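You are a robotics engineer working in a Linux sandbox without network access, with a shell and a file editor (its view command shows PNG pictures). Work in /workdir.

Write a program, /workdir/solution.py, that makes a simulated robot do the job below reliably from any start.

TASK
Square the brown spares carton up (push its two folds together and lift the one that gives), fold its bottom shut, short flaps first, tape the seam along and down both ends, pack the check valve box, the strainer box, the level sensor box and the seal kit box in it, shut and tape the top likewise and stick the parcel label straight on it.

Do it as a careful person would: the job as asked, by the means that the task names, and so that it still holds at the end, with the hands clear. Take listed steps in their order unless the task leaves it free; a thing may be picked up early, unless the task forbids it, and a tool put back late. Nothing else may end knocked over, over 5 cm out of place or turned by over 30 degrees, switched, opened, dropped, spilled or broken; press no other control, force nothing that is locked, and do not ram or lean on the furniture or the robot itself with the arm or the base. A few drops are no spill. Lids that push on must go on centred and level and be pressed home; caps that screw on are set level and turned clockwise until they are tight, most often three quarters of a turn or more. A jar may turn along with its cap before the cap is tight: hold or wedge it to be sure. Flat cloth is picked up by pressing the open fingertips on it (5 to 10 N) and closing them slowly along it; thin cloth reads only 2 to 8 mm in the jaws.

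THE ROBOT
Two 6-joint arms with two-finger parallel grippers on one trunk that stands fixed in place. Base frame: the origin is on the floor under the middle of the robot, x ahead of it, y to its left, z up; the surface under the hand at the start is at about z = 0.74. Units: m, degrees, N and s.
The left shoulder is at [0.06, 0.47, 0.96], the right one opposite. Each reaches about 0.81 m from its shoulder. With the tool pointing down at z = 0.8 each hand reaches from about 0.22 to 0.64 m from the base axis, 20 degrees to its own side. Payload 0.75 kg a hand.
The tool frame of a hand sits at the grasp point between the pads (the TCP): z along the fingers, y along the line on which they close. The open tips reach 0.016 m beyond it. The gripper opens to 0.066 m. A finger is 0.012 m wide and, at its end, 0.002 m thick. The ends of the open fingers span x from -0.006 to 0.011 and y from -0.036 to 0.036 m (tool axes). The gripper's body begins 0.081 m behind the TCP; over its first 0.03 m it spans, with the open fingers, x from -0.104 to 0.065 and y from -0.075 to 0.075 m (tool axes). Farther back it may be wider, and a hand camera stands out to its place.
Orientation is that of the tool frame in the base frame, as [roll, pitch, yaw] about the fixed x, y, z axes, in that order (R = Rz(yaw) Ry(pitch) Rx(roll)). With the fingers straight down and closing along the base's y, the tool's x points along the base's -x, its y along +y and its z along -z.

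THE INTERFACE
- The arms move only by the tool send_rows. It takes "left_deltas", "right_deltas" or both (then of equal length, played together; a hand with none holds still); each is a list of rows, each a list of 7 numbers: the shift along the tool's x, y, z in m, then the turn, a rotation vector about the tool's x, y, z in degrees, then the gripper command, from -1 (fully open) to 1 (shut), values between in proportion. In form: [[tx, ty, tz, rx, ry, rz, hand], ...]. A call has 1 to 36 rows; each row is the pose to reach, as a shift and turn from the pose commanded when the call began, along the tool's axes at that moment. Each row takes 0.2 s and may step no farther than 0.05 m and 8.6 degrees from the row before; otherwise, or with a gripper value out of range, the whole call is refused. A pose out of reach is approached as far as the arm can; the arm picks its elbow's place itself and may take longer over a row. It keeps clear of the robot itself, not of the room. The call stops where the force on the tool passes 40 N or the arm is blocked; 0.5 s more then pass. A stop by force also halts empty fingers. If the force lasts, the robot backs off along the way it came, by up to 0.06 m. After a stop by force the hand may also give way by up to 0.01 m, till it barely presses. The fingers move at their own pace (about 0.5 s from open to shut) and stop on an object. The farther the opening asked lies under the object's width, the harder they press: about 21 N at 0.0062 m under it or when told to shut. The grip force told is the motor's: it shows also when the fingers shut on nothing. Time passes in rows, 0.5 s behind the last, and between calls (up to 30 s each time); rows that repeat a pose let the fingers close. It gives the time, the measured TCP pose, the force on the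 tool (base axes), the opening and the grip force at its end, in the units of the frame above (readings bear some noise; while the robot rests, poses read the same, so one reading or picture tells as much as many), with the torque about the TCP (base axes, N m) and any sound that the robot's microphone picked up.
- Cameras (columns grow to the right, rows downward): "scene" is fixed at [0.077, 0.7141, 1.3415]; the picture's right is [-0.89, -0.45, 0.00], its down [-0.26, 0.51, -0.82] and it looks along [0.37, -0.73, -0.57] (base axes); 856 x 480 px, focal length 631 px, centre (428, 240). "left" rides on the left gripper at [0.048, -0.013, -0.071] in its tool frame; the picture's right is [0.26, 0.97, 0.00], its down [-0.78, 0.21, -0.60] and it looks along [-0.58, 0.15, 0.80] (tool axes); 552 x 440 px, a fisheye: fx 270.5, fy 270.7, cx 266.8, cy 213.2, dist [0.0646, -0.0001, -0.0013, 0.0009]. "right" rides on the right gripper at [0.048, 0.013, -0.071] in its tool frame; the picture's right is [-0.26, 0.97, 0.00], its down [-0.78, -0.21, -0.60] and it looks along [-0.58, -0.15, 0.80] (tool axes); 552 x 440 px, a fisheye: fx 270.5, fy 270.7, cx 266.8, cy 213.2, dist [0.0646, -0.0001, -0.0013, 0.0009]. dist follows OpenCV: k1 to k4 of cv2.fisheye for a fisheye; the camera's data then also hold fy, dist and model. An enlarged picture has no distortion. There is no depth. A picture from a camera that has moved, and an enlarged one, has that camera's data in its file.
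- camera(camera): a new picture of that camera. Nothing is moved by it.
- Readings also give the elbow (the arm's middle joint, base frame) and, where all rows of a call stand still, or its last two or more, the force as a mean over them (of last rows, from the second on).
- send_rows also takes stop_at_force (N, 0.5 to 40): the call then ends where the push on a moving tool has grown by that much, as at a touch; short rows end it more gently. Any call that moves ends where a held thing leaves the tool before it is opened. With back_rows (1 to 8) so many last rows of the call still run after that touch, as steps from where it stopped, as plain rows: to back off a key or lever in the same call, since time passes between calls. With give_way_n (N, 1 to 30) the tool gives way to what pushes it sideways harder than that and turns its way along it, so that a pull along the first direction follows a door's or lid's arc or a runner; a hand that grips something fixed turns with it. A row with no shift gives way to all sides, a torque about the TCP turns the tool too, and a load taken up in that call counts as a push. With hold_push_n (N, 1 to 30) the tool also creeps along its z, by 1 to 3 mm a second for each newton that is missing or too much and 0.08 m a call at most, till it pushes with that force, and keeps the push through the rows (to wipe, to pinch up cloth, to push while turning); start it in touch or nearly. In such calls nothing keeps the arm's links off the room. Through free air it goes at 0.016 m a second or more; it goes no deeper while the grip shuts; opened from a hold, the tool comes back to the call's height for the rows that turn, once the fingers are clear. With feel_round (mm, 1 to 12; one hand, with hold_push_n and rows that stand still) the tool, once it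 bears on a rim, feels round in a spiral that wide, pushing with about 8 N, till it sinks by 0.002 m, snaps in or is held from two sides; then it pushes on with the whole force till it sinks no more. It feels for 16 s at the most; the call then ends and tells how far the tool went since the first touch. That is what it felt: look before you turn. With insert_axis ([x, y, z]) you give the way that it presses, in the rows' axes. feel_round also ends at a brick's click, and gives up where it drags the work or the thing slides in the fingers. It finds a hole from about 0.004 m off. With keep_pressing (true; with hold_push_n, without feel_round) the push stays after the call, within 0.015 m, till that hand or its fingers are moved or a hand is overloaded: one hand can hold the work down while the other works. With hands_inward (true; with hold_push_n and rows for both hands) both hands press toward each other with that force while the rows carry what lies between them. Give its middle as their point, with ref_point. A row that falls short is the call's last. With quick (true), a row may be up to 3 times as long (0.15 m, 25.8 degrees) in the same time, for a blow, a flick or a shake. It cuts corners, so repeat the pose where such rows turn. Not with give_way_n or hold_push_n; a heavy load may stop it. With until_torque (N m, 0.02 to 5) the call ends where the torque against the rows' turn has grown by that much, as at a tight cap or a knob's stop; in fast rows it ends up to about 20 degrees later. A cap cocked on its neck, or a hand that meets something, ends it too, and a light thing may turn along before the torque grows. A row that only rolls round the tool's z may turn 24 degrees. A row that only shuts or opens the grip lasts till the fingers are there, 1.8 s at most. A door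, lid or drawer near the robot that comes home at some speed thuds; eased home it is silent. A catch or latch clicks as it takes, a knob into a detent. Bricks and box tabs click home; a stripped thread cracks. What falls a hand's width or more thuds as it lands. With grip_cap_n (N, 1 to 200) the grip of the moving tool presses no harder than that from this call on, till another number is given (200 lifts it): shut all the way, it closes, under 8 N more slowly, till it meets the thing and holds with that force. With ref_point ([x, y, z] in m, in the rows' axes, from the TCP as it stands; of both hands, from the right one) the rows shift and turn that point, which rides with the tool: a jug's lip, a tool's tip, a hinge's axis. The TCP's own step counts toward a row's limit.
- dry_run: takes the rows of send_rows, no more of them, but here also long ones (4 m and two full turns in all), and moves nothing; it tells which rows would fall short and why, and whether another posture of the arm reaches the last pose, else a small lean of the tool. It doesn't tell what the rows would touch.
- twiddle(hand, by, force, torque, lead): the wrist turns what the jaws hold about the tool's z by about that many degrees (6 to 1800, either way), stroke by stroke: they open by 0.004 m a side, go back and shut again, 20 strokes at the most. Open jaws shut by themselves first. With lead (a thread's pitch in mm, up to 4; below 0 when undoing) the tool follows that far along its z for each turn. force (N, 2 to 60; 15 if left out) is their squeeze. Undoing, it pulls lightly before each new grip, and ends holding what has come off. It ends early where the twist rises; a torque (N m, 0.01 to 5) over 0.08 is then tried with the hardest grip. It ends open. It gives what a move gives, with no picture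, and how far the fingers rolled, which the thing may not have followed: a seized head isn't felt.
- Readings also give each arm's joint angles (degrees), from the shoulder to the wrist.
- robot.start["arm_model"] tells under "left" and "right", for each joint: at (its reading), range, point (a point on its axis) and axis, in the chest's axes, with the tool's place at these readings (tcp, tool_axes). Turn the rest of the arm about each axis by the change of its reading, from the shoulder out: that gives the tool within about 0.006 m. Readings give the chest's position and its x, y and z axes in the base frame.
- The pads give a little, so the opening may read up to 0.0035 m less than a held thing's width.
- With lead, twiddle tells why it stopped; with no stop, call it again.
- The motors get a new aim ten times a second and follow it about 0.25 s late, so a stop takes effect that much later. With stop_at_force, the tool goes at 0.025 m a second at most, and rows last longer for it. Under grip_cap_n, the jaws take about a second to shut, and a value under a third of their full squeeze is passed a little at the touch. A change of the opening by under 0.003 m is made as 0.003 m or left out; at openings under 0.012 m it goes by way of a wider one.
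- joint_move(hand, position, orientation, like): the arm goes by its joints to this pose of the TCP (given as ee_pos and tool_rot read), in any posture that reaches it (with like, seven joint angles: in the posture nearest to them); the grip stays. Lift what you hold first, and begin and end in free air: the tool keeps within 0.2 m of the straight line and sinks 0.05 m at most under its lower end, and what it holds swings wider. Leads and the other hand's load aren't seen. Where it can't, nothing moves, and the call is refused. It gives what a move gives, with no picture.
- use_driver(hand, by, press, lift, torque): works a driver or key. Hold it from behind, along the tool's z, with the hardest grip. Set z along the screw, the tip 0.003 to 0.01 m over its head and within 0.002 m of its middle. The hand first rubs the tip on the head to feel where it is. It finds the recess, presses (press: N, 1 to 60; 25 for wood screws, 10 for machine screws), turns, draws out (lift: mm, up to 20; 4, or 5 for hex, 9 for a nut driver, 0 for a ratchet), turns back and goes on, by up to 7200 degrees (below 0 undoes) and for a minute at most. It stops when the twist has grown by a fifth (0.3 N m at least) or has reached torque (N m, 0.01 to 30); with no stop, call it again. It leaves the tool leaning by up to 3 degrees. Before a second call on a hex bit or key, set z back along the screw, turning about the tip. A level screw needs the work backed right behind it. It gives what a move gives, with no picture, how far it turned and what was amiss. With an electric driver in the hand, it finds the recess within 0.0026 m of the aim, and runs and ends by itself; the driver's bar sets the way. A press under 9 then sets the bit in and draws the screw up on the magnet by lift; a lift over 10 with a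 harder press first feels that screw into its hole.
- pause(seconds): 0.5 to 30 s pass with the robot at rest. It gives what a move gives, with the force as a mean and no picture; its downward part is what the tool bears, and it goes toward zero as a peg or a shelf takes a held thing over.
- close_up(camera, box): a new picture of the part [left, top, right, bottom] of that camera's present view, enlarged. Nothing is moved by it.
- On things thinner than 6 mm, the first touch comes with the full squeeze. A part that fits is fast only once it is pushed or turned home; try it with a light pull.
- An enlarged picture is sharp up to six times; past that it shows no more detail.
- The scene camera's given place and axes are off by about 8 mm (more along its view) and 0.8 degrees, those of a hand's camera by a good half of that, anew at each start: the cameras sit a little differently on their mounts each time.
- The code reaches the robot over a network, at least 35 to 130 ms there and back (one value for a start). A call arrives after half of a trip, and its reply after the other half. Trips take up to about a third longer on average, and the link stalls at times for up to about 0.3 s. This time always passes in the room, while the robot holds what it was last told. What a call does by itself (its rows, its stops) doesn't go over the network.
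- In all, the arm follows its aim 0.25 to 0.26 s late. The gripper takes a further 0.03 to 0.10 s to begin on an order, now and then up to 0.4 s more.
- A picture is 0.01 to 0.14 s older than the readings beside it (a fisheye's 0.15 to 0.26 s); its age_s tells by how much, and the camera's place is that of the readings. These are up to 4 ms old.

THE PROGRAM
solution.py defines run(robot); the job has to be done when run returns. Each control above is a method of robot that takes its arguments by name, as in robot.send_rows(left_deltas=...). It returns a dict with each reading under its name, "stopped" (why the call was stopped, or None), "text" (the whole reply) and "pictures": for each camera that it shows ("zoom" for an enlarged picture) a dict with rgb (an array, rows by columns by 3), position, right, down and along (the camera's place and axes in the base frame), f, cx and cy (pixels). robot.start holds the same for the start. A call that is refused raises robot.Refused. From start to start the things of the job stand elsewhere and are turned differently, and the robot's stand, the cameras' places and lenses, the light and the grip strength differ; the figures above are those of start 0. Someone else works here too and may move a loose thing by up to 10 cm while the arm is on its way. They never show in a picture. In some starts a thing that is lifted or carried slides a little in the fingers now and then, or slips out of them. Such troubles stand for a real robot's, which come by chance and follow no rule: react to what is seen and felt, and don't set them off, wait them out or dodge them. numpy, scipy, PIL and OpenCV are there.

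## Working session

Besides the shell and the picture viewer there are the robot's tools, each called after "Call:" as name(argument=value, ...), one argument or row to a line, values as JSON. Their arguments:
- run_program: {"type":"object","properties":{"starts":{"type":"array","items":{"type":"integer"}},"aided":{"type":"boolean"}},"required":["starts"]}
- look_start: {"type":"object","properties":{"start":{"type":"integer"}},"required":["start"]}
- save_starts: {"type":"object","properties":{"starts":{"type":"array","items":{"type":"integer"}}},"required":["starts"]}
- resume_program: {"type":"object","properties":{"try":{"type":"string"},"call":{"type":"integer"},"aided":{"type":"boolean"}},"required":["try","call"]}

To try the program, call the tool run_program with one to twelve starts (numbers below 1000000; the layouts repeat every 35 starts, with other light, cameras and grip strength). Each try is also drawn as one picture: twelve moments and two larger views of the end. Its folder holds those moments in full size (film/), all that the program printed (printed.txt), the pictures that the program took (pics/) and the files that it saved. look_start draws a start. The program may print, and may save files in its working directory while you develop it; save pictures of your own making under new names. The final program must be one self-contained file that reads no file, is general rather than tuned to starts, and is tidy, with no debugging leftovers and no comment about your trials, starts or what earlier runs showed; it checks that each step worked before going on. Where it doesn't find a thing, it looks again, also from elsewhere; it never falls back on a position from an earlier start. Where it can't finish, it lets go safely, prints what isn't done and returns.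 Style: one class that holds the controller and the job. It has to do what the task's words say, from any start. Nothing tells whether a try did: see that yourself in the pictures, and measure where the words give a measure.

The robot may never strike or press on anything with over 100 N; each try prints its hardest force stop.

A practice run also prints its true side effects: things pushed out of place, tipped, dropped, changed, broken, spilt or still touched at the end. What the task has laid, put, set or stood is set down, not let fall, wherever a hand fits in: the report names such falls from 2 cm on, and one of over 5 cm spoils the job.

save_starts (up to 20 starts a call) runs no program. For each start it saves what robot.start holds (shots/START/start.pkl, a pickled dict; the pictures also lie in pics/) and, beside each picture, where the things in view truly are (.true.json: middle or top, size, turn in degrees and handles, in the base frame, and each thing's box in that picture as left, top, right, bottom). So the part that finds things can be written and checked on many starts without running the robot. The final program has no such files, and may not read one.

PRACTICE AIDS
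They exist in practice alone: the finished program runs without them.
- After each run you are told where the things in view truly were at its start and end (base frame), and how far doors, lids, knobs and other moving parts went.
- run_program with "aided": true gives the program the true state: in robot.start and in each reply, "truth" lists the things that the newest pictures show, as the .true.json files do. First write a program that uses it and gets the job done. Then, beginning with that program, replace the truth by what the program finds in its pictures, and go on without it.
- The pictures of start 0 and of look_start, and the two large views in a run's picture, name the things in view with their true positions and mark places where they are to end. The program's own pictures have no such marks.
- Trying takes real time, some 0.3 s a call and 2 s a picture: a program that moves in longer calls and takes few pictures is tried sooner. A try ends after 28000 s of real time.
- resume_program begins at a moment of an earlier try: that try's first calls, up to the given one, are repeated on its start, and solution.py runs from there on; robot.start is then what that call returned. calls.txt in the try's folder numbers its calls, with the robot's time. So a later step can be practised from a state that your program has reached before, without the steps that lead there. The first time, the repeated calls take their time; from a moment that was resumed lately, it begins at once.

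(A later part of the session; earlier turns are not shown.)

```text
truly, parts that move: brown spares carton left wall turns from 90 (shut) to 0 (open) degrees: 2 at the start, 2 to 135.1 on the way, 92.3 at the end; brown spares carton left top flap turns from 90 (shut) to 0 (open) degrees: 0 at the start, 0 to 0 on the way, -0 at the end; brown spares carton front top flap turns from 90 (shut) to 0 (open) degrees: 0 at the start, 0 to 1.2 on the way, 1.2 at the end; brown spares carton back wall turns from 90 (shut) to 0 (open) degrees: 178 at the start, 45 to 178 on the way, 87.7 at the end; brown spares carton left bottom flap turns from 90 (shut) to 0 (open) degrees: 0 at the start, -0.6 to 0 on the way, -0.6 at the end; brown spares carton back top flap turns from 90 (shut) to 0 (open) degrees: 0 at the start, 0 to 0 on the way, 0 at the end; brown spares carton front bottom flap turns from 90 (shut) to 0 (open) degrees: 0 at the start, 0 to 0.2 on the way, 0.2 at the end; brown spares carton back bottom flap turns from 90 (shut) to 0 (open) degrees: 0 at the start, 0 to 0 on the way, 0 at the end
Trouble: the left hand cannot work at [0.362 0.003 1.035].
Trouble: the left hand cannot work at [0.362 0.003 1.035].
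Trouble: the left hand cannot work at [0.362 0.003 1.035].
Trouble: the left hand cannot work at [0.362 0.003 1.035].
Trouble: the left hand cannot work at [0.362 0.003 1.035].
Trouble: the left hand cannot work at [0.362 0.003 1.035].

start 46: the program ran to its end; ended at 1266 s after 526 calls; force stops 0; side effects: none; picture: runs/064_start46/film.png
truly, at the start (base frame, m): brown spares carton middle [0.362, -0.049, 0.742], turned -79.0 degrees; check valve box middle [0.559, 0.004, 0.757], turned -131.0 degrees; brown spares carton inside top [0.321, -0.057, 0.818], turned -79.0 degrees; strainer box middle [0.437, 0.267, 0.76], turned 85.0 degrees; level sensor box middle [0.447, 0.163, 0.755], turned 18.0 degrees; seal kit box middle [0.355, 0.248, 0.754], turned 9.0 degrees; parcel label middle [0.601, 0.179, 0.815], turned -97.0 degrees; brown spares carton left bottom flap middle [0.275, -0.03, 0.748], turned to 0.0 degrees (shut 90.0, open 0.0); brown spares carton front bottom flap middle [0.278, -0.066, 0.742], turned to 0.0 degrees (shut 90.0, open 0.0); brown spares carton back bottom flap middle [0.307, -0.213, 0.751], turned to 0.0 degrees (shut 90.0, open 0.0); brown spares carton left wall middle [0.355, -0.014, 0.748], turned to 2.0 degrees (shut 90.0, open 0.0); brown spares carton back wall middle [0.392, -0.196, 0.751], turned to 178.0 degrees (shut 90.0, open 0.0); brown spares carton left top flap middle [0.436, 0.002, 0.748], turned to 0.0 degrees (shut 90.0, open 0.0); brown spares carton front top flap middle [0.447, -0.032, 0.742], turned to 0.0 degrees (shut 90.0, open 0.0); brown spares carton back top flap middle [0.476, -0.179, 0.751], turned to 0.0 degrees (shut 90.0, open 0.0); label feeder middle [0.627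, 0.175, 0.777], turned -97.0 degrees
truly, at the end (base frame, m): brown spares carton middle [0.439, -0.164, 0.79], turned -53.0 degrees; parcel label middle [0.395, -0.191, 0.84], turned -142.0 degrees; brown spares carton right top flap middle [0.423, -0.27, 0.834], turned to 90.0 degrees (shut 90.0, open 0.0); brown spares carton back top flap middle [0.348, -0.236, 0.838], turned to 90.1 degrees (shut 90.0, open 0.0); brown spares carton right wall middle [0.446, -0.3, 0.79], turned to 89.0 degrees (shut 90.0, open 0.0); brown spares carton back wall middle [0.318, -0.259, 0.79], turned to 91.0 degrees (shut 90.0, open 0.0)
truly, parts that move: brown spares carton left bottom flap turns from 90 (shut) to 0 (open) degrees: 0 at the start, 0 to 144.5 on the way, 89.7 at the end; brown spares carton front bottom flap turns from 90 (shut) to 0 (open) degrees: 0 at the start, -3 to 90.3 on the way, 90 at the end; brown spares carton back bottom flap turns from 90 (shut) to 0 (open) degrees: 0 at the start, -13.6 to 90.3 on the way, 90 at the end; brown spares carton left wall turns from 90 (shut) to 0 (open) degrees: 2 at the start, 2 to 135 on the way, 89 at the end; brown spares carton back wall turns from 90 (shut) to 0 (open) degrees: 178 at the start, 45 to 178 on the way, 91 at the end; brown spares carton left top flap turns from 90 (shut) to 0 (open) degrees: 0 at the start, 0 to 145.1 on the way, 90 at the end; brown spares carton front top flap turns from 90 (shut) to 0 (open) degrees: 0 at the start, -69.2 to 90.3 on the way, 90.3 at the end; brown spares carton back top flap turns from 90 (shut) to 0 (open) degrees: 0 at the start, -70.2 to 90.3 on the way, 90.1 at the end
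Trouble: the check valve is no longer where it was.

start 54: the program ran to its end; ended at 1156 s after 539 calls; force stops 0; side effects: none; picture: runs/064_start54/film.png
truly, at the start (base frame, m): check valve box middle [0.399, 0.026, 0.757], turned 174.0 degrees; brown spares carton inside top [0.468, -0.125, 0.818], turned -90.0 degrees; strainer box middle [0.384, 0.181, 0.76], turned 132.0 degrees; level sensor box middle [0.559, 0.066, 0.755], turned -58.0 degrees; seal kit box middle [0.53, 0.169, 0.754], turned -127.0 degrees; parcel label middle [0.66, 0.13, 0.815], turned -90.0 degrees; brown spares carton left bottom flap middle [0.428, -0.09, 0.748], turned to 0.0 degrees (shut 90.0, open 0.0); brown spares carton front bottom flap middle [0.424, -0.125, 0.742], turned to 0.0 degrees (shut 90.0, open 0.0); brown spares carton back bottom flap middle [0.424, -0.275, 0.751], turned to 0.0 degrees (shut 90.0, open 0.0); brown spares carton left wall middle [0.51, -0.09, 0.748], turned to 2.0 degrees (shut 90.0, open 0.0); brown spares carton right bottom flap middle [0.428, -0.31, 0.744], turned to -0.0 degrees (shut 90.0, open 0.0); brown spares carton back wall middle [0.51, -0.275, 0.751], turned to 178.0 degrees (shut 90.0, open 0.0); brown spares carton right wall middle [0.51, -0.31, 0.744], turned to 2.0 degrees (shut 90.0, open 0.0); brown spares carton left top flap middle [0.592, -0.09, 0.748], turned to 0.0 degrees (shut 90.0, open 0.0); brown spares carton front top flap middle [0.596, -0.125, 0.742], turned to 0.0 degrees (shut 90.0, open 0.0); brown spares carton back top flap middle [0.596, -0.275, 0.751], turned to 0.0 degrees (shut 90.0, open 0.0)
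truly, at the end (base frame, m): brown spares carton middle [0.561, -0.057, 0.79], turned -102.0 degrees; check valve box middle [0.496, 0.424, 0.757], turned -146.0 degrees; brown spares carton inside top [0.486, -0.041, 0.748], turned -102.0 degrees; strainer box middle [0.478, 0.282, 0.76], turned 166.0 degrees; level sensor box middle [0.576, 0.344, 0.755], turned -4.0 degrees; seal kit box middle [0.53, 0.169, 0.754], turned -127.0 degrees; parcel label middle [0.66, 0.13, 0.815], turned -90.0 degrees; brown spares carton left top flap middle [0.508, 0.066, 0.872], turned to -0.0 degrees (shut 90.0, open 0.0); brown spares carton right top flap middle [0.463, -0.154, 0.872], turned to -0.0 degrees (shut 90.0, open 0.0); brown spares carton left wall middle [0.508, 0.066, 0.79], turned to 87.5 degrees (shut 90.0, open 0.0); brown spares carton back top flap middle [0.388, -0.027, 0.869], turned to -35.6 degrees (shut 90.0, open 0.0); brown spares carton front top flap middle [0.585, -0.062, 0.867], turned to -40.5 degrees (shut 90.0, open 0.0); brown spares carton right wall middle [0.463, -0.153, 0.79], turned to 87.5 degrees (shut 90.0, open 0.0); label feeder middle [0.686, 0.13, 0.777], turned -90.0 degrees; brown spares carton left bottom flap middle [0.502, 0.028, 0.745], turned to 89.7 degrees (shut 90.0, open 0.0); brown spares carton back wall middle [0.41, -0.031, 0.79], turned to 92.5 degrees (shut 90.0, open 0.0)
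truly, parts that move: brown spares carton left bottom flap turns from 90 (shut) to 0 (open) degrees: 0 at the start, 0 to 147.1 on the way, 89.7 at the end; brown spares carton front bottom flap turns from 90 (shut) to 0 (open) degrees: 0 at the start, 0 to 90.3 on the way, 90 at the end; brown spares carton back bottom flap turns from 90 (shut) to 0 (open) degrees: 0 at the start, -13.6 to 90.3 on the way, 90 at the end; brown spares carton left wall turns from 90 (shut) to 0 (open) degrees: 2 at the start, 2 to 135 on the way, 87.5 at the end; brown spares carton right bottom flap turns from 90 (shut) to 0 (open) degrees: -0 at the start, -0 to 144.5 on the way, 89.7 at the end; brown spares carton back wall turns from 90 (shut) to 0 (open) degrees: 178 at the start, 45 to 178 on the way, 92.5 at the end; brown spares carton right wall turns from 90 (shut) to 0 (open) degrees: 2 at the start, 2 to 135 on the way, 87.5 at the end; brown spares carton left top flap turns from 90 (shut) to 0 (open) degrees: 0 at the start, 0 to 0 on the way, -0 at the end
Trouble: the left hand cannot work at [ 0.512 -0.049  0.788].
Trouble: the left hand cannot work at [ 0.51  -0.049  0.787].
Trouble: the left hand cannot work at [ 0.511 -0.049  0.787].
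Trouble: the left hand cannot work at [ 0.51  -0.049  0.787].
Trouble: the left hand cannot work at [ 0.51  -0.049  0.787].
Trouble: the left hand cannot work at [ 0.51  -0.05   0.787].

start 68: the program ran to its end; ended at 484 s after 226 calls; force stops 2, the hardest at 47 N; side effects: none; picture: runs/064_start68/film.png
truly, at the start (base frame, m): brown spares carton middle [0.403, -0.142, 0.742], turned -99.0 degrees; check valve box middle [0.283, 0.07, 0.757], turned -81.0 degrees; brown spares carton inside top [0.362, -0.135, 0.818], turned -99.0 degrees; strainer box middle [0.357, 0.275, 0.76], turned -164.0 degrees; level sensor box middle [0.392, 0.046, 0.755], turned 81.0 degrees; seal kit box middle [0.564, -0.003, 0.754], turned -124.0 degrees; parcel label middle [0.497, 0.119, 0.815], turned -58.0 degrees; brown spares carton back top flap middle [0.466, -0.303, 0.751], turned to 0.0 degrees (shut 90.0, open 0.0); brown spares carton back wall middle [0.38, -0.29, 0.751], turned to 178.0 degrees (shut 90.0, open 0.0); brown spares carton back bottom flap middle [0.295, -0.277, 0.751], turned to 0.0 degrees (shut 90.0, open 0.0); brown spares carton front top flap middle [0.489, -0.155, 0.742], turned to 0.0 degrees (shut 90.0, open 0.0); brown spares carton left top flap middle [0.49, -0.12, 0.748], turned to 0.0 degrees (shut 90.0, open 0.0); brown spares carton left wall middle [0.409, -0.107, 0.748], turned to 2.0 degrees (shut 90.0, open 0.0); label feeder middle [0.519, 0.132, 0.777], turned -58.0 degrees; brown spares carton front bottom flap middle [0.318, -0.129, 0.742], turned to 0.0 degrees (shut 90.0, open 0.0); brown spares carton left bottom flap middle [0.327, -0.094, 0.748], turned to 0.0 degrees (shut 90.0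, open 0.0)
truly, at the end (base frame, m): brown spares carton middle [0.332, -0.05, 0.864], turned -20.0 degrees; check valve box middle [0.482, 0.28, 0.757], turned -14.0 degrees; brown spares carton inside top [0.358, 0.022, 0.906], turned -20.0 degrees; strainer box middle [0.357, 0.275, 0.76], turned -164.0 degrees; level sensor box middle [0.522, 0.423, 0.755], turned -176.0 degrees; seal kit box middle [0.581, 0.343, 0.754], turned -154.0 degrees; parcel label middle [0.497, 0.133, 0.816], turned -82.0 degrees; brown spares carton front bottom flap middle [0.331, -0.05, 0.95], turned to -0.7 degrees (shut 90.0, open 0.0); brown spares carton left bottom flap middle [0.269, 0.054, 0.946], turned to 1.4 degrees (shut 90.0, open 0.0); brown spares carton back bottom flap middle [0.417, 0.084, 0.95], turned to -7.6 degrees (shut 90.0, open 0.0); brown spares carton right bottom flap middle [0.478, -0.024, 0.946], turned to 0.9 degrees (shut 90.0, open 0.0); brown spares carton left wall middle [0.269, 0.054, 0.864], turned to 77.0 degrees (shut 90.0, open 0.0); brown spares carton back wall middle [0.415, 0.079, 0.864], turned to 103.0 degrees (shut 90.0, open 0.0); brown spares carton right wall middle [0.478, -0.024, 0.864], turned to 77.0 degrees (shut 90.0, open 0.0); brown spares carton front top flap middle [0.332, -0.05, 0.778], turned to -0.1 degrees (shut 90.0, open 0.0); brown spares carton left top flap middle [0.269, 0.054, 0.782], turned to -0.0 degrees (shut 90.0, open 0.0)
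truly, parts that move: brown spares carton back top flap turns from 90 (shut) to 0 (open) degrees: 0 at the start, 0 to 0.8 on the way, 0.8 at the end; brown spares carton back wall turns from 90 (shut) to 0 (open) degrees: 178 at the start, 45 to 178 on the way, 103 at the end; brown spares carton back bottom flap turns from 90 (shut) to 0 (open) degrees: 0 at the start, -19.5 to 1.4 on the way, -7.6 at the end; brown spares carton front top flap turns from 90 (shut) to 0 (open) degrees: 0 at the start, -0.2 to 1.5 on the way, -0.1 at the end; brown spares carton left top flap turns from 90 (shut) to 0 (open) degrees: 0 at the start, 0 to 0 on the way, -0 at the end; brown spares carton left wall turns from 90 (shut) to 0 (open) degrees: 2 at the start, 2 to 135 on the way, 77 at the end; brown spares carton front bottom flap turns from 90 (shut) to 0 (open) degrees: 0 at the start, -0.7 to 0.3 on the way, -0.7 at the end; brown spares carton left bottom flap turns from 90 (shut) to 0 (open) degrees: 0 at the start, 0 to 4.2 on the way, 1.4 at the end
Trouble: stopped in row 3 (left hand): the force on the tool passed its limit at 42 N (the readings are from after the stop); the commanded pose is now the measured one.
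Trouble: the right hand cannot work at [ 0.484 -0.033  0.876].
Trouble: the right hand cannot work at [ 0.485 -0.031  0.874].
Trouble: the right hand cannot work at [ 0.485 -0.031  0.874].
Trouble: the right hand cannot work at [ 0.485 -0.032  0.875].
Trouble: the right hand cannot work at [ 0.485 -0.032  0.874].

start 51: the program ran to its end; ended at 1268 s after 521 calls; force stops 1, the hardest at 40 N; side effects: none; picture: runs/064_start51/film.png
truly, at the start (base frame, m): check valve box middle [0.354, 0.087, 0.757], turned -89.0 degrees; brown spares carton inside top [0.327, -0.111, 0.818], turned -96.0 degrees; strainer box middle [0.355, 0.201, 0.76], turned -157.0 degrees; level sensor box middle [0.598, -0.027, 0.755], turned -173.0 degrees; seal kit box middle [0.548, 0.236, 0.754], turned 24.0 degrees; parcel label middle [0.59, 0.089, 0.815], turned -88.0 degrees; brown spares carton back wall middle [0.352, -0.265, 0.751], turned to 178.0 degrees (shut 90.0, open 0.0); brown spares carton back top flap middle [0.438, -0.274, 0.751], turned to 0.0 degrees (shut 90.0, open 0.0); brown spares carton back bottom flap middle [0.266, -0.256, 0.751], turned to 0.0 degrees (shut 90.0, open 0.0); brown spares carton right wall middle [0.348, -0.3, 0.744], turned to 2.0 degrees (shut 90.0, open 0.0); brown spares carton left wall middle [0.372, -0.081, 0.748], turned to 2.0 degrees (shut 90.0, open 0.0); brown spares carton front top flap middle [0.454, -0.125, 0.742], turned to 0.0 degrees (shut 90.0, open 0.0); brown spares carton right top flap middle [0.43, -0.309, 0.744], turned to -0.0 degrees (shut 90.0, open 0.0); brown spares carton front bottom flap middle [0.283, -0.107, 0.742], turned to 0.0 degrees (shut 90.0, open 0.0);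 brown spares carton left top flap middle [0.454, -0.09, 0.748], turned to 0.0 degrees (shut 90.0, open 0.0); brown spares carton right bottom flap middle [0.266, -0.291, 0.744], turned to -0.0 degrees (shut 90.0, open 0.0)
truly, at the end (base frame, m): brown spares carton middle [0.434, -0.166, 0.79], turned -53.0 degrees; level sensor box middle [0.38, -0.284, 0.762], turned 125.0 degrees; seal kit box middle [0.443, -0.248, 0.761], turned -54.0 degrees; parcel label middle [0.387, -0.195, 0.84], turned -144.0 degrees; brown spares carton right top flap middle [0.418, -0.273, 0.834], turned to 90.0 degrees (shut 90.0, open 0.0); brown spares carton back top flap middle [0.343, -0.238, 0.838], turned to 90.0 degrees (shut 90.0, open 0.0); blue tape gun middle [0.453, -0.518, 0.769], turned 8.0 degrees; brown spares carton right wall middle [0.441, -0.303, 0.79], turned to 89.1 degrees (shut 90.0, open 0.0); brown spares carton back wall middle [0.313, -0.261, 0.79], turned to 90.9 degrees (shut 90.0, open 0.0)
truly, parts that move: brown spares carton back wall turns from 90 (shut) to 0 (open) degrees: 178 at the start, 45 to 178 on the way, 90.9 at the end; brown spares carton back top flap turns from 90 (shut) to 0 (open) degrees: 0 at the start, -72.8 to 90.3 on the way, 90 at the end; brown spares carton back bottom flap turns from 90 (shut) to 0 (open) degrees: 0 at the start, -14.2 to 90.3 on the way, 90 at the end; brown spares carton right wall turns from 90 (shut) to 0 (open) degrees: 2 at the start, 2 to 135 on the way, 89.1 at the end; brown spares carton left wall turns from 90 (shut) to 0 (open) degrees: 2 at the start, 2 to 135 on the way, 89.1 at the end; brown spares carton front top flap turns from 90 (shut) to 0 (open) degrees: 0 at the start, -71.4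 to 90.3 on the way, 90.3 at the end; brown spares carton right top flap turns from 90 (shut) to 0 (open) degrees: -0 at the start, -0 to 137.8 on the way, 90 at the end; brown spares carton front bottom flap turns from 90 (shut) to 0 (open) degrees: 0 at the start, -0.5 to 90.3 on the way, 90 at the end
Trouble: the left hand cannot reach [ 0.581 -0.027  0.774].

start 57: the program ran to its end; ended at 1496 s after 637 calls; force stops 0; side effects: none; picture: runs/064_start57/film.png
truly, at the start (base frame, m): brown spares carton middle [0.444, -0.166, 0.742], turned -89.0 degrees; check valve box middle [0.391, 0.05, 0.757], turned 105.0 degrees; brown spares carton inside top [0.402, -0.167, 0.818], turned -89.0 degrees; strainer box middle [0.503, 0.172, 0.76], turned -176.0 degrees; level sensor box middle [0.554, -0.001, 0.755], turned -164.0 degrees; seal kit box middle [0.383, 0.154, 0.754], turned -39.0 degrees; parcel label middle [0.639, 0.126, 0.815], turned -85.0 degrees; brown spares carton left bottom flap middle [0.361, -0.132, 0.748], turned to 0.0 degrees (shut 90.0, open 0.0); brown spares carton front bottom flap middle [0.357, -0.167, 0.742], turned to 0.0 degrees (shut 90.0, open 0.0); brown spares carton left wall middle [0.443, -0.131, 0.748], turned to 2.0 degrees (shut 90.0, open 0.0); brown spares carton back bottom flap middle [0.359, -0.317, 0.751], turned to 0.0 degrees (shut 90.0, open 0.0); brown spares carton back wall middle [0.445, -0.316, 0.751], turned to 178.0 degrees (shut 90.0, open 0.0); brown spares carton left top flap middle [0.526, -0.13, 0.748], turned to 0.0 degrees (shut 90.0, open 0.0); brown spares carton front top flap middle [0.53, -0.165, 0.742], turned to 0.0 degrees (shut 90.0, open 0.0);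 brown spares carton back top flap middle [0.532, -0.315, 0.751], turned to 0.0 degrees (shut 90.0, open 0.0); label feeder middle [0.665, 0.129, 0.777], turned -85.0 degrees
truly, at the end (base frame, m): brown spares carton middle [0.471, -0.178, 0.79], turned -52.0 degrees; parcel label middle [0.425, -0.207, 0.84], turned -143.0 degrees; brown spares carton right top flap middle [0.455, -0.284, 0.834], turned to 90.0 degrees (shut 90.0, open 0.0); brown spares carton back top flap middle [0.381, -0.25, 0.838], turned to 90.1 degrees (shut 90.0, open 0.0); brown spares carton back wall middle [0.35, -0.273, 0.79], turned to 90.8 degrees (shut 90.0, open 0.0); brown spares carton right wall middle [0.479, -0.314, 0.79], turned to 89.2 degrees (shut 90.0, open 0.0)
truly, parts that move: brown spares carton left bottom flap turns from 90 (shut) to 0 (open) degrees: 0 at the start, 0 to 144.9 on the way, 89.7 at the end; brown spares carton front bottom flap turns from 90 (shut) to 0 (open) degrees: 0 at the start, -0.9 to 90.3 on the way, 90 at the end; brown spares carton left wall turns from 90 (shut) to 0 (open) degrees: 2 at the start, 2 to 135 on the way, 89.2 at the end; brown spares carton back bottom flap turns from 90 (shut) to 0 (open) degrees: 0 at the start, -13.8 to 90.3 on the way, 90 at the end; brown spares carton back wall turns from 90 (shut) to 0 (open) degrees: 178 at the start, 45 to 178 on the way, 90.8 at the end; brown spares carton left top flap turns from 90 (shut) to 0 (open) degrees: 0 at the start, 0 to 144.2 on the way, 90 at the end; brown spares carton front top flap turns from 90 (shut) to 0 (open) degrees: 0 at the start, -71.6 to 90.3 on the way, 90.3 at the end; brown spares carton back top flap turns from 90 (shut) to 0 (open) degrees: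 0 at the start, -71 to 90.3 on the way, 90.1 at the end

start 67: the program ran to its end; ended at 368 s after 190 calls; force stops 0; side effects: none; picture: runs/064_start67/film.png
truly, at the start (base frame, m): check valve box middle [0.339, -0.056, 0.757], turned 148.0 degrees; brown spares carton inside top [0.458, -0.214, 0.818], turned -102.0 degrees; strainer box middle [0.445, 0.133, 0.76], turned -38.0 degrees; level sensor box middle [0.432, 0.035, 0.755], turned 4.0 degrees; seal kit box middle [0.343, 0.179, 0.754], turned -126.0 degrees; parcel label middle [0.537, 0.104, 0.815], turned -92.0 degrees; brown spares carton front bottom flap middle [0.414, -0.204, 0.742], turned to 0.0 degrees (shut 90.0, open 0.0); brown spares carton left bottom flap middle [0.426, -0.171, 0.748], turned to 0.0 degrees (shut 90.0, open 0.0); brown spares carton left wall middle [0.506, -0.189, 0.748], turned to 2.0 degrees (shut 90.0, open 0.0); brown spares carton back bottom flap middle [0.382, -0.351, 0.751], turned to 0.0 degrees (shut 90.0, open 0.0); brown spares carton back wall middle [0.466, -0.369, 0.751], turned to 178.0 degrees (shut 90.0, open 0.0); brown spares carton right bottom flap middle [0.378, -0.386, 0.744], turned to -0.0 degrees (shut 90.0, open 0.0); brown spares carton right wall middle [0.459, -0.404, 0.744], turned to 2.0 degrees (shut 90.0, open 0.0); brown spares carton front top flap middle [0.583, -0.242, 0.742], turned to 0.0 degrees (shut 90.0, open 0.0); brown spares carton left top flap middle [0.587, -0.207, 0.748], turned to 0.0 degrees (shut 90.0, open 0.0); brown spares carton back top flap middle [0.551, -0.388, 0.751], turned to 0.0 degrees (shut 90.0, open 0.0)
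truly, at the end (base frame, m): brown spares carton middle [0.499, -0.223, 0.742], turned -102.0 degrees; check valve box middle [0.387, 0.28, 0.757], turned 174.0 degrees; brown spares carton inside top [0.457, -0.214, 0.818], turned -102.0 degrees; strainer box middle [0.425, 0.18, 0.76], turned -29.0 degrees; level sensor box middle [0.583, 0.339, 0.755], turned 25.0 degrees; seal kit box middle [0.484, 0.279, 0.754], turned -165.0 degrees; parcel label middle [0.537, 0.104, 0.815], turned -92.0 degrees; brown spares carton left bottom flap middle [0.426, -0.171, 0.748], turned to 0.0 degrees (shut 90.0, open 0.0); brown spares carton front bottom flap middle [0.414, -0.204, 0.742], turned to 0.0 degrees (shut 90.0, open 0.0); brown spares carton left wall middle [0.506, -0.188, 0.748], turned to 2.0 degrees (shut 90.0, open 0.0); brown spares carton back bottom flap middle [0.382, -0.351, 0.751], turned to 0.0 degrees (shut 90.0, open 0.0); brown spares carton right bottom flap middle [0.378, -0.386, 0.744], turned to -0.0 degrees (shut 90.0, open 0.0); label feeder middle [0.563, 0.103, 0.777], turned -92.0 degrees; brown spares carton back wall middle [0.466, -0.369, 0.751], turned to 178.0 degrees (shut 90.0, open 0.0); brown spares carton right wall middle [0.459, -0.404, 0.744], turned to 2.0 degrees (shut 90.0, open 0.0); brown spares carton left top flap middle [0.587, -0.206, 0.748], turned to 0.0 degrees (shut 90.0, open 0.0)
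truly, parts that move: brown spares carton front bottom flap turns from 90 (shut) to 0 (open) degrees: 0 at the start, 0 to 0 on the way, 0 at the end; brown spares carton left bottom flap turns from 90 (shut) to 0 (open) degrees: 0 at the start, 0 to 0 on the way, 0 at the end; brown spares carton left wall turns from 90 (shut) to 0 (open) degrees: 2 at the start, 2 to 2 on the way, 2 at the end; brown spares carton back bottom flap turns from 90 (shut) to 0 (open) degrees: 0 at the start, 0 to 0 on the way, 0 at the end; brown spares carton back wall turns from 90 (shut) to 0 (open) degrees: 178 at the start, 178 to 178 on the way, 178 at the end; brown spares carton right bottom flap turns from 90 (shut) to 0 (open) degrees: -0 at the start, -0 to -0 on the way, -0 at the end; brown spares carton right wall turns from 90 (shut) to 0 (open) degrees: 2 at the start, 2 to 2 on the way, 2 at the end; brown spares carton front top flap turns from 90 (shut) to 0 (open) degrees: 0 at the start, 0 to 0 on the way, 0 at the end
Trouble: the left hand cannot reach [ 0.479 -0.123  0.76 ].
Trouble: the left hand cannot reach [ 0.48  -0.121  0.76 ].
Trouble: the left hand cannot reach [ 0.479 -0.124  0.76 ].
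Trouble: the left hand cannot reach [ 0.479 -0.122  0.76 ].
Trouble: the left hand cannot reach [ 0.478 -0.124  0.761].
Trouble: the left hand cannot reach [ 0.478 -0.124  0.761].

start 40: the program ran to its end; ended at 1138 s after 496 calls; force stops 0; side effects: none; picture: runs/064_start40/film.png
truly, at the start (base frame, m): brown spares carton middle [0.413, -0.105, 0.742], turned -58.0 degrees; check valve box middle [0.31, 0.074, 0.757], turned -7.0 degrees; brown spares carton inside top [0.378, -0.128, 0.818], turned -58.0 degrees; strainer box middle [0.603, 0.164, 0.76], turned 20.0 degrees; level sensor box middle [0.354, 0.213, 0.755], turned 88.0 degrees; seal kit box middle [0.503, 0.161, 0.754], turned 14.0 degrees; parcel label middle [0.485, 0.315, 0.815], turned -114.0 degrees; brown spares carton left bottom flap middle [0.325, -0.12, 0.748], turned to 0.0 degrees (shut 90.0, open 0.0); brown spares carton left wall middle [0.394, -0.076, 0.748], turned to 2.0 degrees (shut 90.0, open 0.0); brown spares carton front bottom flap middle [0.34, -0.151, 0.742], turned to 0.0 degrees (shut 90.0, open 0.0); label feeder middle [0.508, 0.304, 0.777], turned -114.0 degrees; brown spares carton left top flap middle [0.464, -0.032, 0.748], turned to 0.0 degrees (shut 90.0, open 0.0); brown spares carton front top flap middle [0.486, -0.059, 0.742], turned to 0.0 degrees (shut 90.0, open 0.0); brown spares carton back bottom flap middle [0.42, -0.278, 0.751], turned to 0.0 degrees (shut 90.0, open 0.0); brown spares carton back wall middle [0.493, -0.232, 0.751], turned to 178.0 degrees (shut 90.0, open 0.0); brown spares carton back top flap middle [0.566, -0.186, 0.751], turned to 0.0 degrees (shut 90.0, open 0.0)
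truly, at the end (base frame, m): brown spares carton middle [0.359, 0.125, 0.79], turned -70.0 degrees; check valve box middle [0.316, 0.108, 0.761], turned -69.0 degrees; brown spares carton inside top [0.287, 0.098, 0.748], turned -70.0 degrees; strainer box middle [0.247, 0.102, 0.766], turned -70.0 degrees; level sensor box middle [0.275, 0.025, 0.762], turned 113.0 degrees; seal kit box middle [0.34, 0.041, 0.761], turned 106.0 degrees; parcel label middle [0.485, 0.315, 0.815], turned -114.0 degrees; brown spares carton back top flap middle [0.211, 0.067, 0.876], turned to -7.6 degrees (shut 90.0, open 0.0); brown spares carton left top flap middle [0.261, 0.167, 0.843], turned to 76.5 degrees (shut 90.0, open 0.0); brown spares carton front top flap middle [0.364, 0.127, 0.876], turned to -9.4 degrees (shut 90.0, open 0.0); brown spares carton right top flap middle [0.312, 0.027, 0.839], turned to 83.0 degrees (shut 90.0, open 0.0); brown spares carton left wall middle [0.248, 0.202, 0.79], turned to 89.0 degrees (shut 90.0, open 0.0); brown spares carton right wall middle [0.326, -0.008, 0.79], turned to 89.0 degrees (shut 90.0, open 0.0); brown spares carton back wall middle [0.215, 0.069, 0.79], turned to 91.0 degrees (shut 90.0, open 0.0); brown spares carton left bottom flap middle [0.262, 0.166, 0.746], turned to 89.7 degrees (shut 90.0, open 0.0); brown spares carton right bottom flap middle [0.312, 0.028, 0.746], turned to 89.7 degrees (shut 90.0, open 0.0)
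truly, parts that move: brown spares carton left bottom flap turns from 90 (shut) to 0 (open) degrees: 0 at the start, 0 to 145.4 on the way, 89.7 at the end; brown spares carton left wall turns from 90 (shut) to 0 (open) degrees: 2 at the start, 2 to 135 on the way, 89 at the end; brown spares carton front bottom flap turns from 90 (shut) to 0 (open) degrees: 0 at the start, -0.4 to 90.3 on the way, 89.9 at the end; brown spares carton left top flap turns from 90 (shut) to 0 (open) degrees: 0 at the start, 0 to 127.9 on the way, 76.5 at the end; brown spares carton front top flap turns from 90 (shut) to 0 (open) degrees: 0 at the start, -69.8 to 10.6 on the way, -9.4 at the end; brown spares carton back bottom flap turns from 90 (shut) to 0 (open) degrees: 0 at the start, -12.2 to 90.3 on the way, 89.9 at the end; brown spares carton back wall turns from 90 (shut) to 0 (open) degrees: 178 at the start, 45 to 178 on the way, 91 at the end; brown spares carton back top flap turns from 90 (shut) to 0 (open) degrees: 0 at the start, -72 to 19.9 on the way, -7.6 at the end
Trouble: the seal kit is no longer where it was.
Trouble: the long flaps jam on the short ones.
Trouble: the left hand cannot work at [0.241 0.209 0.799].
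Trouble: the left hand cannot work at [0.248 0.211 0.8  ].
Trouble: the left hand cannot work at [0.247 0.211 0.799].
Trouble: the left hand cannot work at [0.247 0.211 0.799].
Trouble: the left hand cannot work at [0.246 0.211 0.8  ].
```

```bash
cd /workdir; for s in 62 53; do echo "--- $s"; sed -n '/== survey/,$p' runs/064_start$s/log.txt | grep -v "^ lag\|chec\|strai\|level\|seal" | sed 's/ B[^ ]* T[^ ]* *$//' | cut -c1-150 | head -32; done
```

```text
--- 62
== survey tries 1 call 39 t 99 wall 140
 places [(0.44, -0.11, 75), (0.32, -0.09, 93), (0.32, -0.06, 100)] edge 0.218
 [57] carto clo 79 mv 0,1,0 err 4,6,-2,0
 [66] carto clo 83 mv 1,-16,-3 err 4,4,1,2
  <72> square_u38 le 4,-2,-0 re -7,-1,-2 C -3,-5,1 y-2 t0 w2
  <75> square_u38 le 5,-0,-1 re -7,-1,-3 C -2,-6,1 y-2 t0 w2
  <78> square_u38 le 5,-2,0 re -7,-0,-2 C -2,-6,1 y-2 t0 w2
  <80> square_u44 le 5,-3,-1 re -7,-3,-0 C -3,-8,1 y-2 t0 w33
  <82> square_u48 le 4,-3,-1 re -1,-2,3 C -5,-7,2 y-2 t1 w91
  <87> square_u53 le -0,-0,-2 re -4,-5,16 C 10,-8,1 y-4 t0 w135
  <90> square_u55 le 1,0,-1 re 1,0,-1 C -102,-2,15 y-1 t7 w124
 [95] carto ins 5/9/11/13/18/17/24/22/17/19/21/19/16/6/3/26 NO form [88] w117
 [99] carto ins 1/1/3/2/27/29/10/21/21/4/16/17/25/22/5/6 NO form [88] w78
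 [107] carto ins 2/4/5/4/24/25/14/21/15/4/13/11/8/26/11/12 mv -9,68,51 err -242,1,1,1
 [111] carto ins 8/6/6/13/5/2/26/12/5/10/6/6 NO
 TROUBLE 111 the carton is nowhere to be seen ['is_squar2014', 'inspect1179']
 places [(0.26, -0.1, 141), (0.32, -0.09, 93), (0.32, -0.06, 100)] edge 0.218
 [117] carto clo 0/6/1/1/5/0/11/9/7/7/19/3 NO
 [121] carto ins 6/3/8/9/7/2/19/18/8/53/6/7 mv -204,-38,1 err -93,2,-1,-0 form [56] w48
 [125] carto clo 67 mv 27,-7,-2 err -120,1,-3,1 form [42] w40
 [129] carto clo 54 mv 25,-17,-4 err -122,1,-1,1 form [39] w38
 [133] carto clo 61 mv 24,-11,-3 err -122,-0,-3,2 form [41] w39
 TROUBLE 133 the carton does not stay in its place ['open_tub2010', 'slide_fl1316', 'line_up992']
 [141] carto ins 73 mv 1,-2,-2 err -94,2,0,-0 form [55] w54
 TROUBLE 142 the right hand cannot work at [ 0.383 -0.088  0.846] ['open_tub2011', 'square_u1350', 'close_in1190']
 [149] carto ins 79 mv -1,0,0 err -94,2,-0,-0 form [55] w54
 TROUBLE 150 the right hand cannot work at [ 0.384 -0.089  0.846] ['open_tub2011', 'square_u1350', 'close_in1190']
 [157] carto ins 76 mv -0,-0,-0 err -93,2,0,-0 form [56] w54
 TROUBLE 158 the right hand cannot work at [ 0.384 -0.089  0.846] ['open_tub2011', 'square_u1350', 'close_in1190']
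 [165] carto ins 80 mv 0,1,0 err -93,1,-0,-0 form [56] w54
 TROUBLE 166 the right hand cannot work at [ 0.383 -0.09   0.846] ['open_tub2011', 'square_u1350', 'close_in1190']
 [173] carto ins 81 mv 0,-0,0 err -94,1,-0,0 form [56] w54
--- 53
== survey tries 1 call 38 t 86 wall 126
 places [(0.33, -0.2, 90), (0.3, -0.2, 93), (0.3, -0.08, 100)] edge 0.22
 [79] carto clo 79 mv 1,1,1 err -2,4,-1,1
 [89] carto clo 79 mv 1,-6,-0 err -1,1,-0,1
  <95> square_u38 le 4,-2,-1 re -9,-2,-2 C 1,-3,2 y-1 t0 w2
  <98> square_u38 le 5,-4,-1 re -8,-2,-1 C 1,-4,2 y-1 t0 w2
  <100> square_u44 le 4,-4,-1 re -8,-3,2 C 1,-5,2 y-1 t0 w33
  <102> square_u48 le 3,-5,-1 re -1,-3,5 C -1,-5,3 y-1 t1 w91
  <107> square_u53 le -0,-1,-1 re -3,-7,20 C 15,-5,2 y-1 t0 w135
  <110> square_u55 le 1,0,-0 re -0,-0,-1 C -64,0,2 y-1 t0 w115
 [115] carto ins 79 mv -66,4,-0 err -2,4,4,0 form [93] w92
== square tries 1 call 115 t 242 wall 290
 [118] carto clo 33/33/19/13/47/42/21/39/39/20/1/1/2/0/1/2 mv 21,-50,-2 err 19,-46,-1,-2 form [72] w92
 TROUBLE 118 the left hand cannot work at [0.362 0.003 1.035] ['stand_tu2022', 'stand_up1435', 'line_up992']
 [124] carto ins 7/13/15/7/83/11/9 mv -23,51,2 err -2,5,5,1 form [91] w92
 [128] carto ins 79 mv 0,-1,-0 err -2,3,4,1 form [92] w92
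 [131] carto clo 31/34/24/23/42/25/18/31/36/28/0/2/3/21/2/1 mv -69,-46,-3 err -70,-44,-2,-2 form [106] w92
 TROUBLE 131 the left hand cannot work at [0.362 0.003 1.035] ['stand_tu2022', 'stand_up1435', 'line_up992']
 [137] carto ins 77 mv 66,50,3 err -2,4,5,1 form [92] w92
 [141] carto ins 72 mv 1,-2,-0 err -2,2,4,1 form [92] w92
 [144] carto clo 34/34/20/24/45/40/24/46/33/14/0/2/1/0/2/1 mv 12,-46,-1 err 11,-45,-1,-1 form [71] w92
 TROUBLE 144 the left hand cannot work at [0.362 0.003 1.035] ['stand_tu2022', 'stand_up1435', 'line_up992']
 [150] carto ins 13/15/15/7/82/13/19 mv -15,49,1 err -3,5,5,1 form [92] w92
 [154] carto ins 79 mv 1,-1,0 err -2,4,4,1 form [92] w92
 [157] carto clo 29/31/21/20/37/44/34/32/27/45/2/6/18/4/2/1 mv 18,-49,-3 err 17,-45,-1,-2 form [71] w92
 TROUBLE 157 the left hand cannot work at [0.362 0.003 1.035] ['stand_tu2022', 'stand_up1435', 'line_up992']
 [163] carto ins 13/12/15/6/82/12/6 mv -22,48,3 err -3,4,6,1 form [91] w92
 [167] carto ins 71 mv 1,-1,0 err -2,4,5,1 form [92] w92
 [170] carto clo 23/30/24/23/30/18/25/21/45/18/1/9/19/20/1/1 mv 15,-49,-2 err 14,-45,-1,-2 form [72] w92
 TROUBLE 170 the left hand cannot work at [0.362 0.003 1.035] ['stand_tu2022', 'stand_up1435', 'line_up992']
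 [176] carto ins 11/12/15/7/81/12/10 mv -18,50,2 err -2,5,6,1 form [91] w92
 [180] carto ins 77 mv -1,-2,0 err -3,3,4,1 form [92] w92
```

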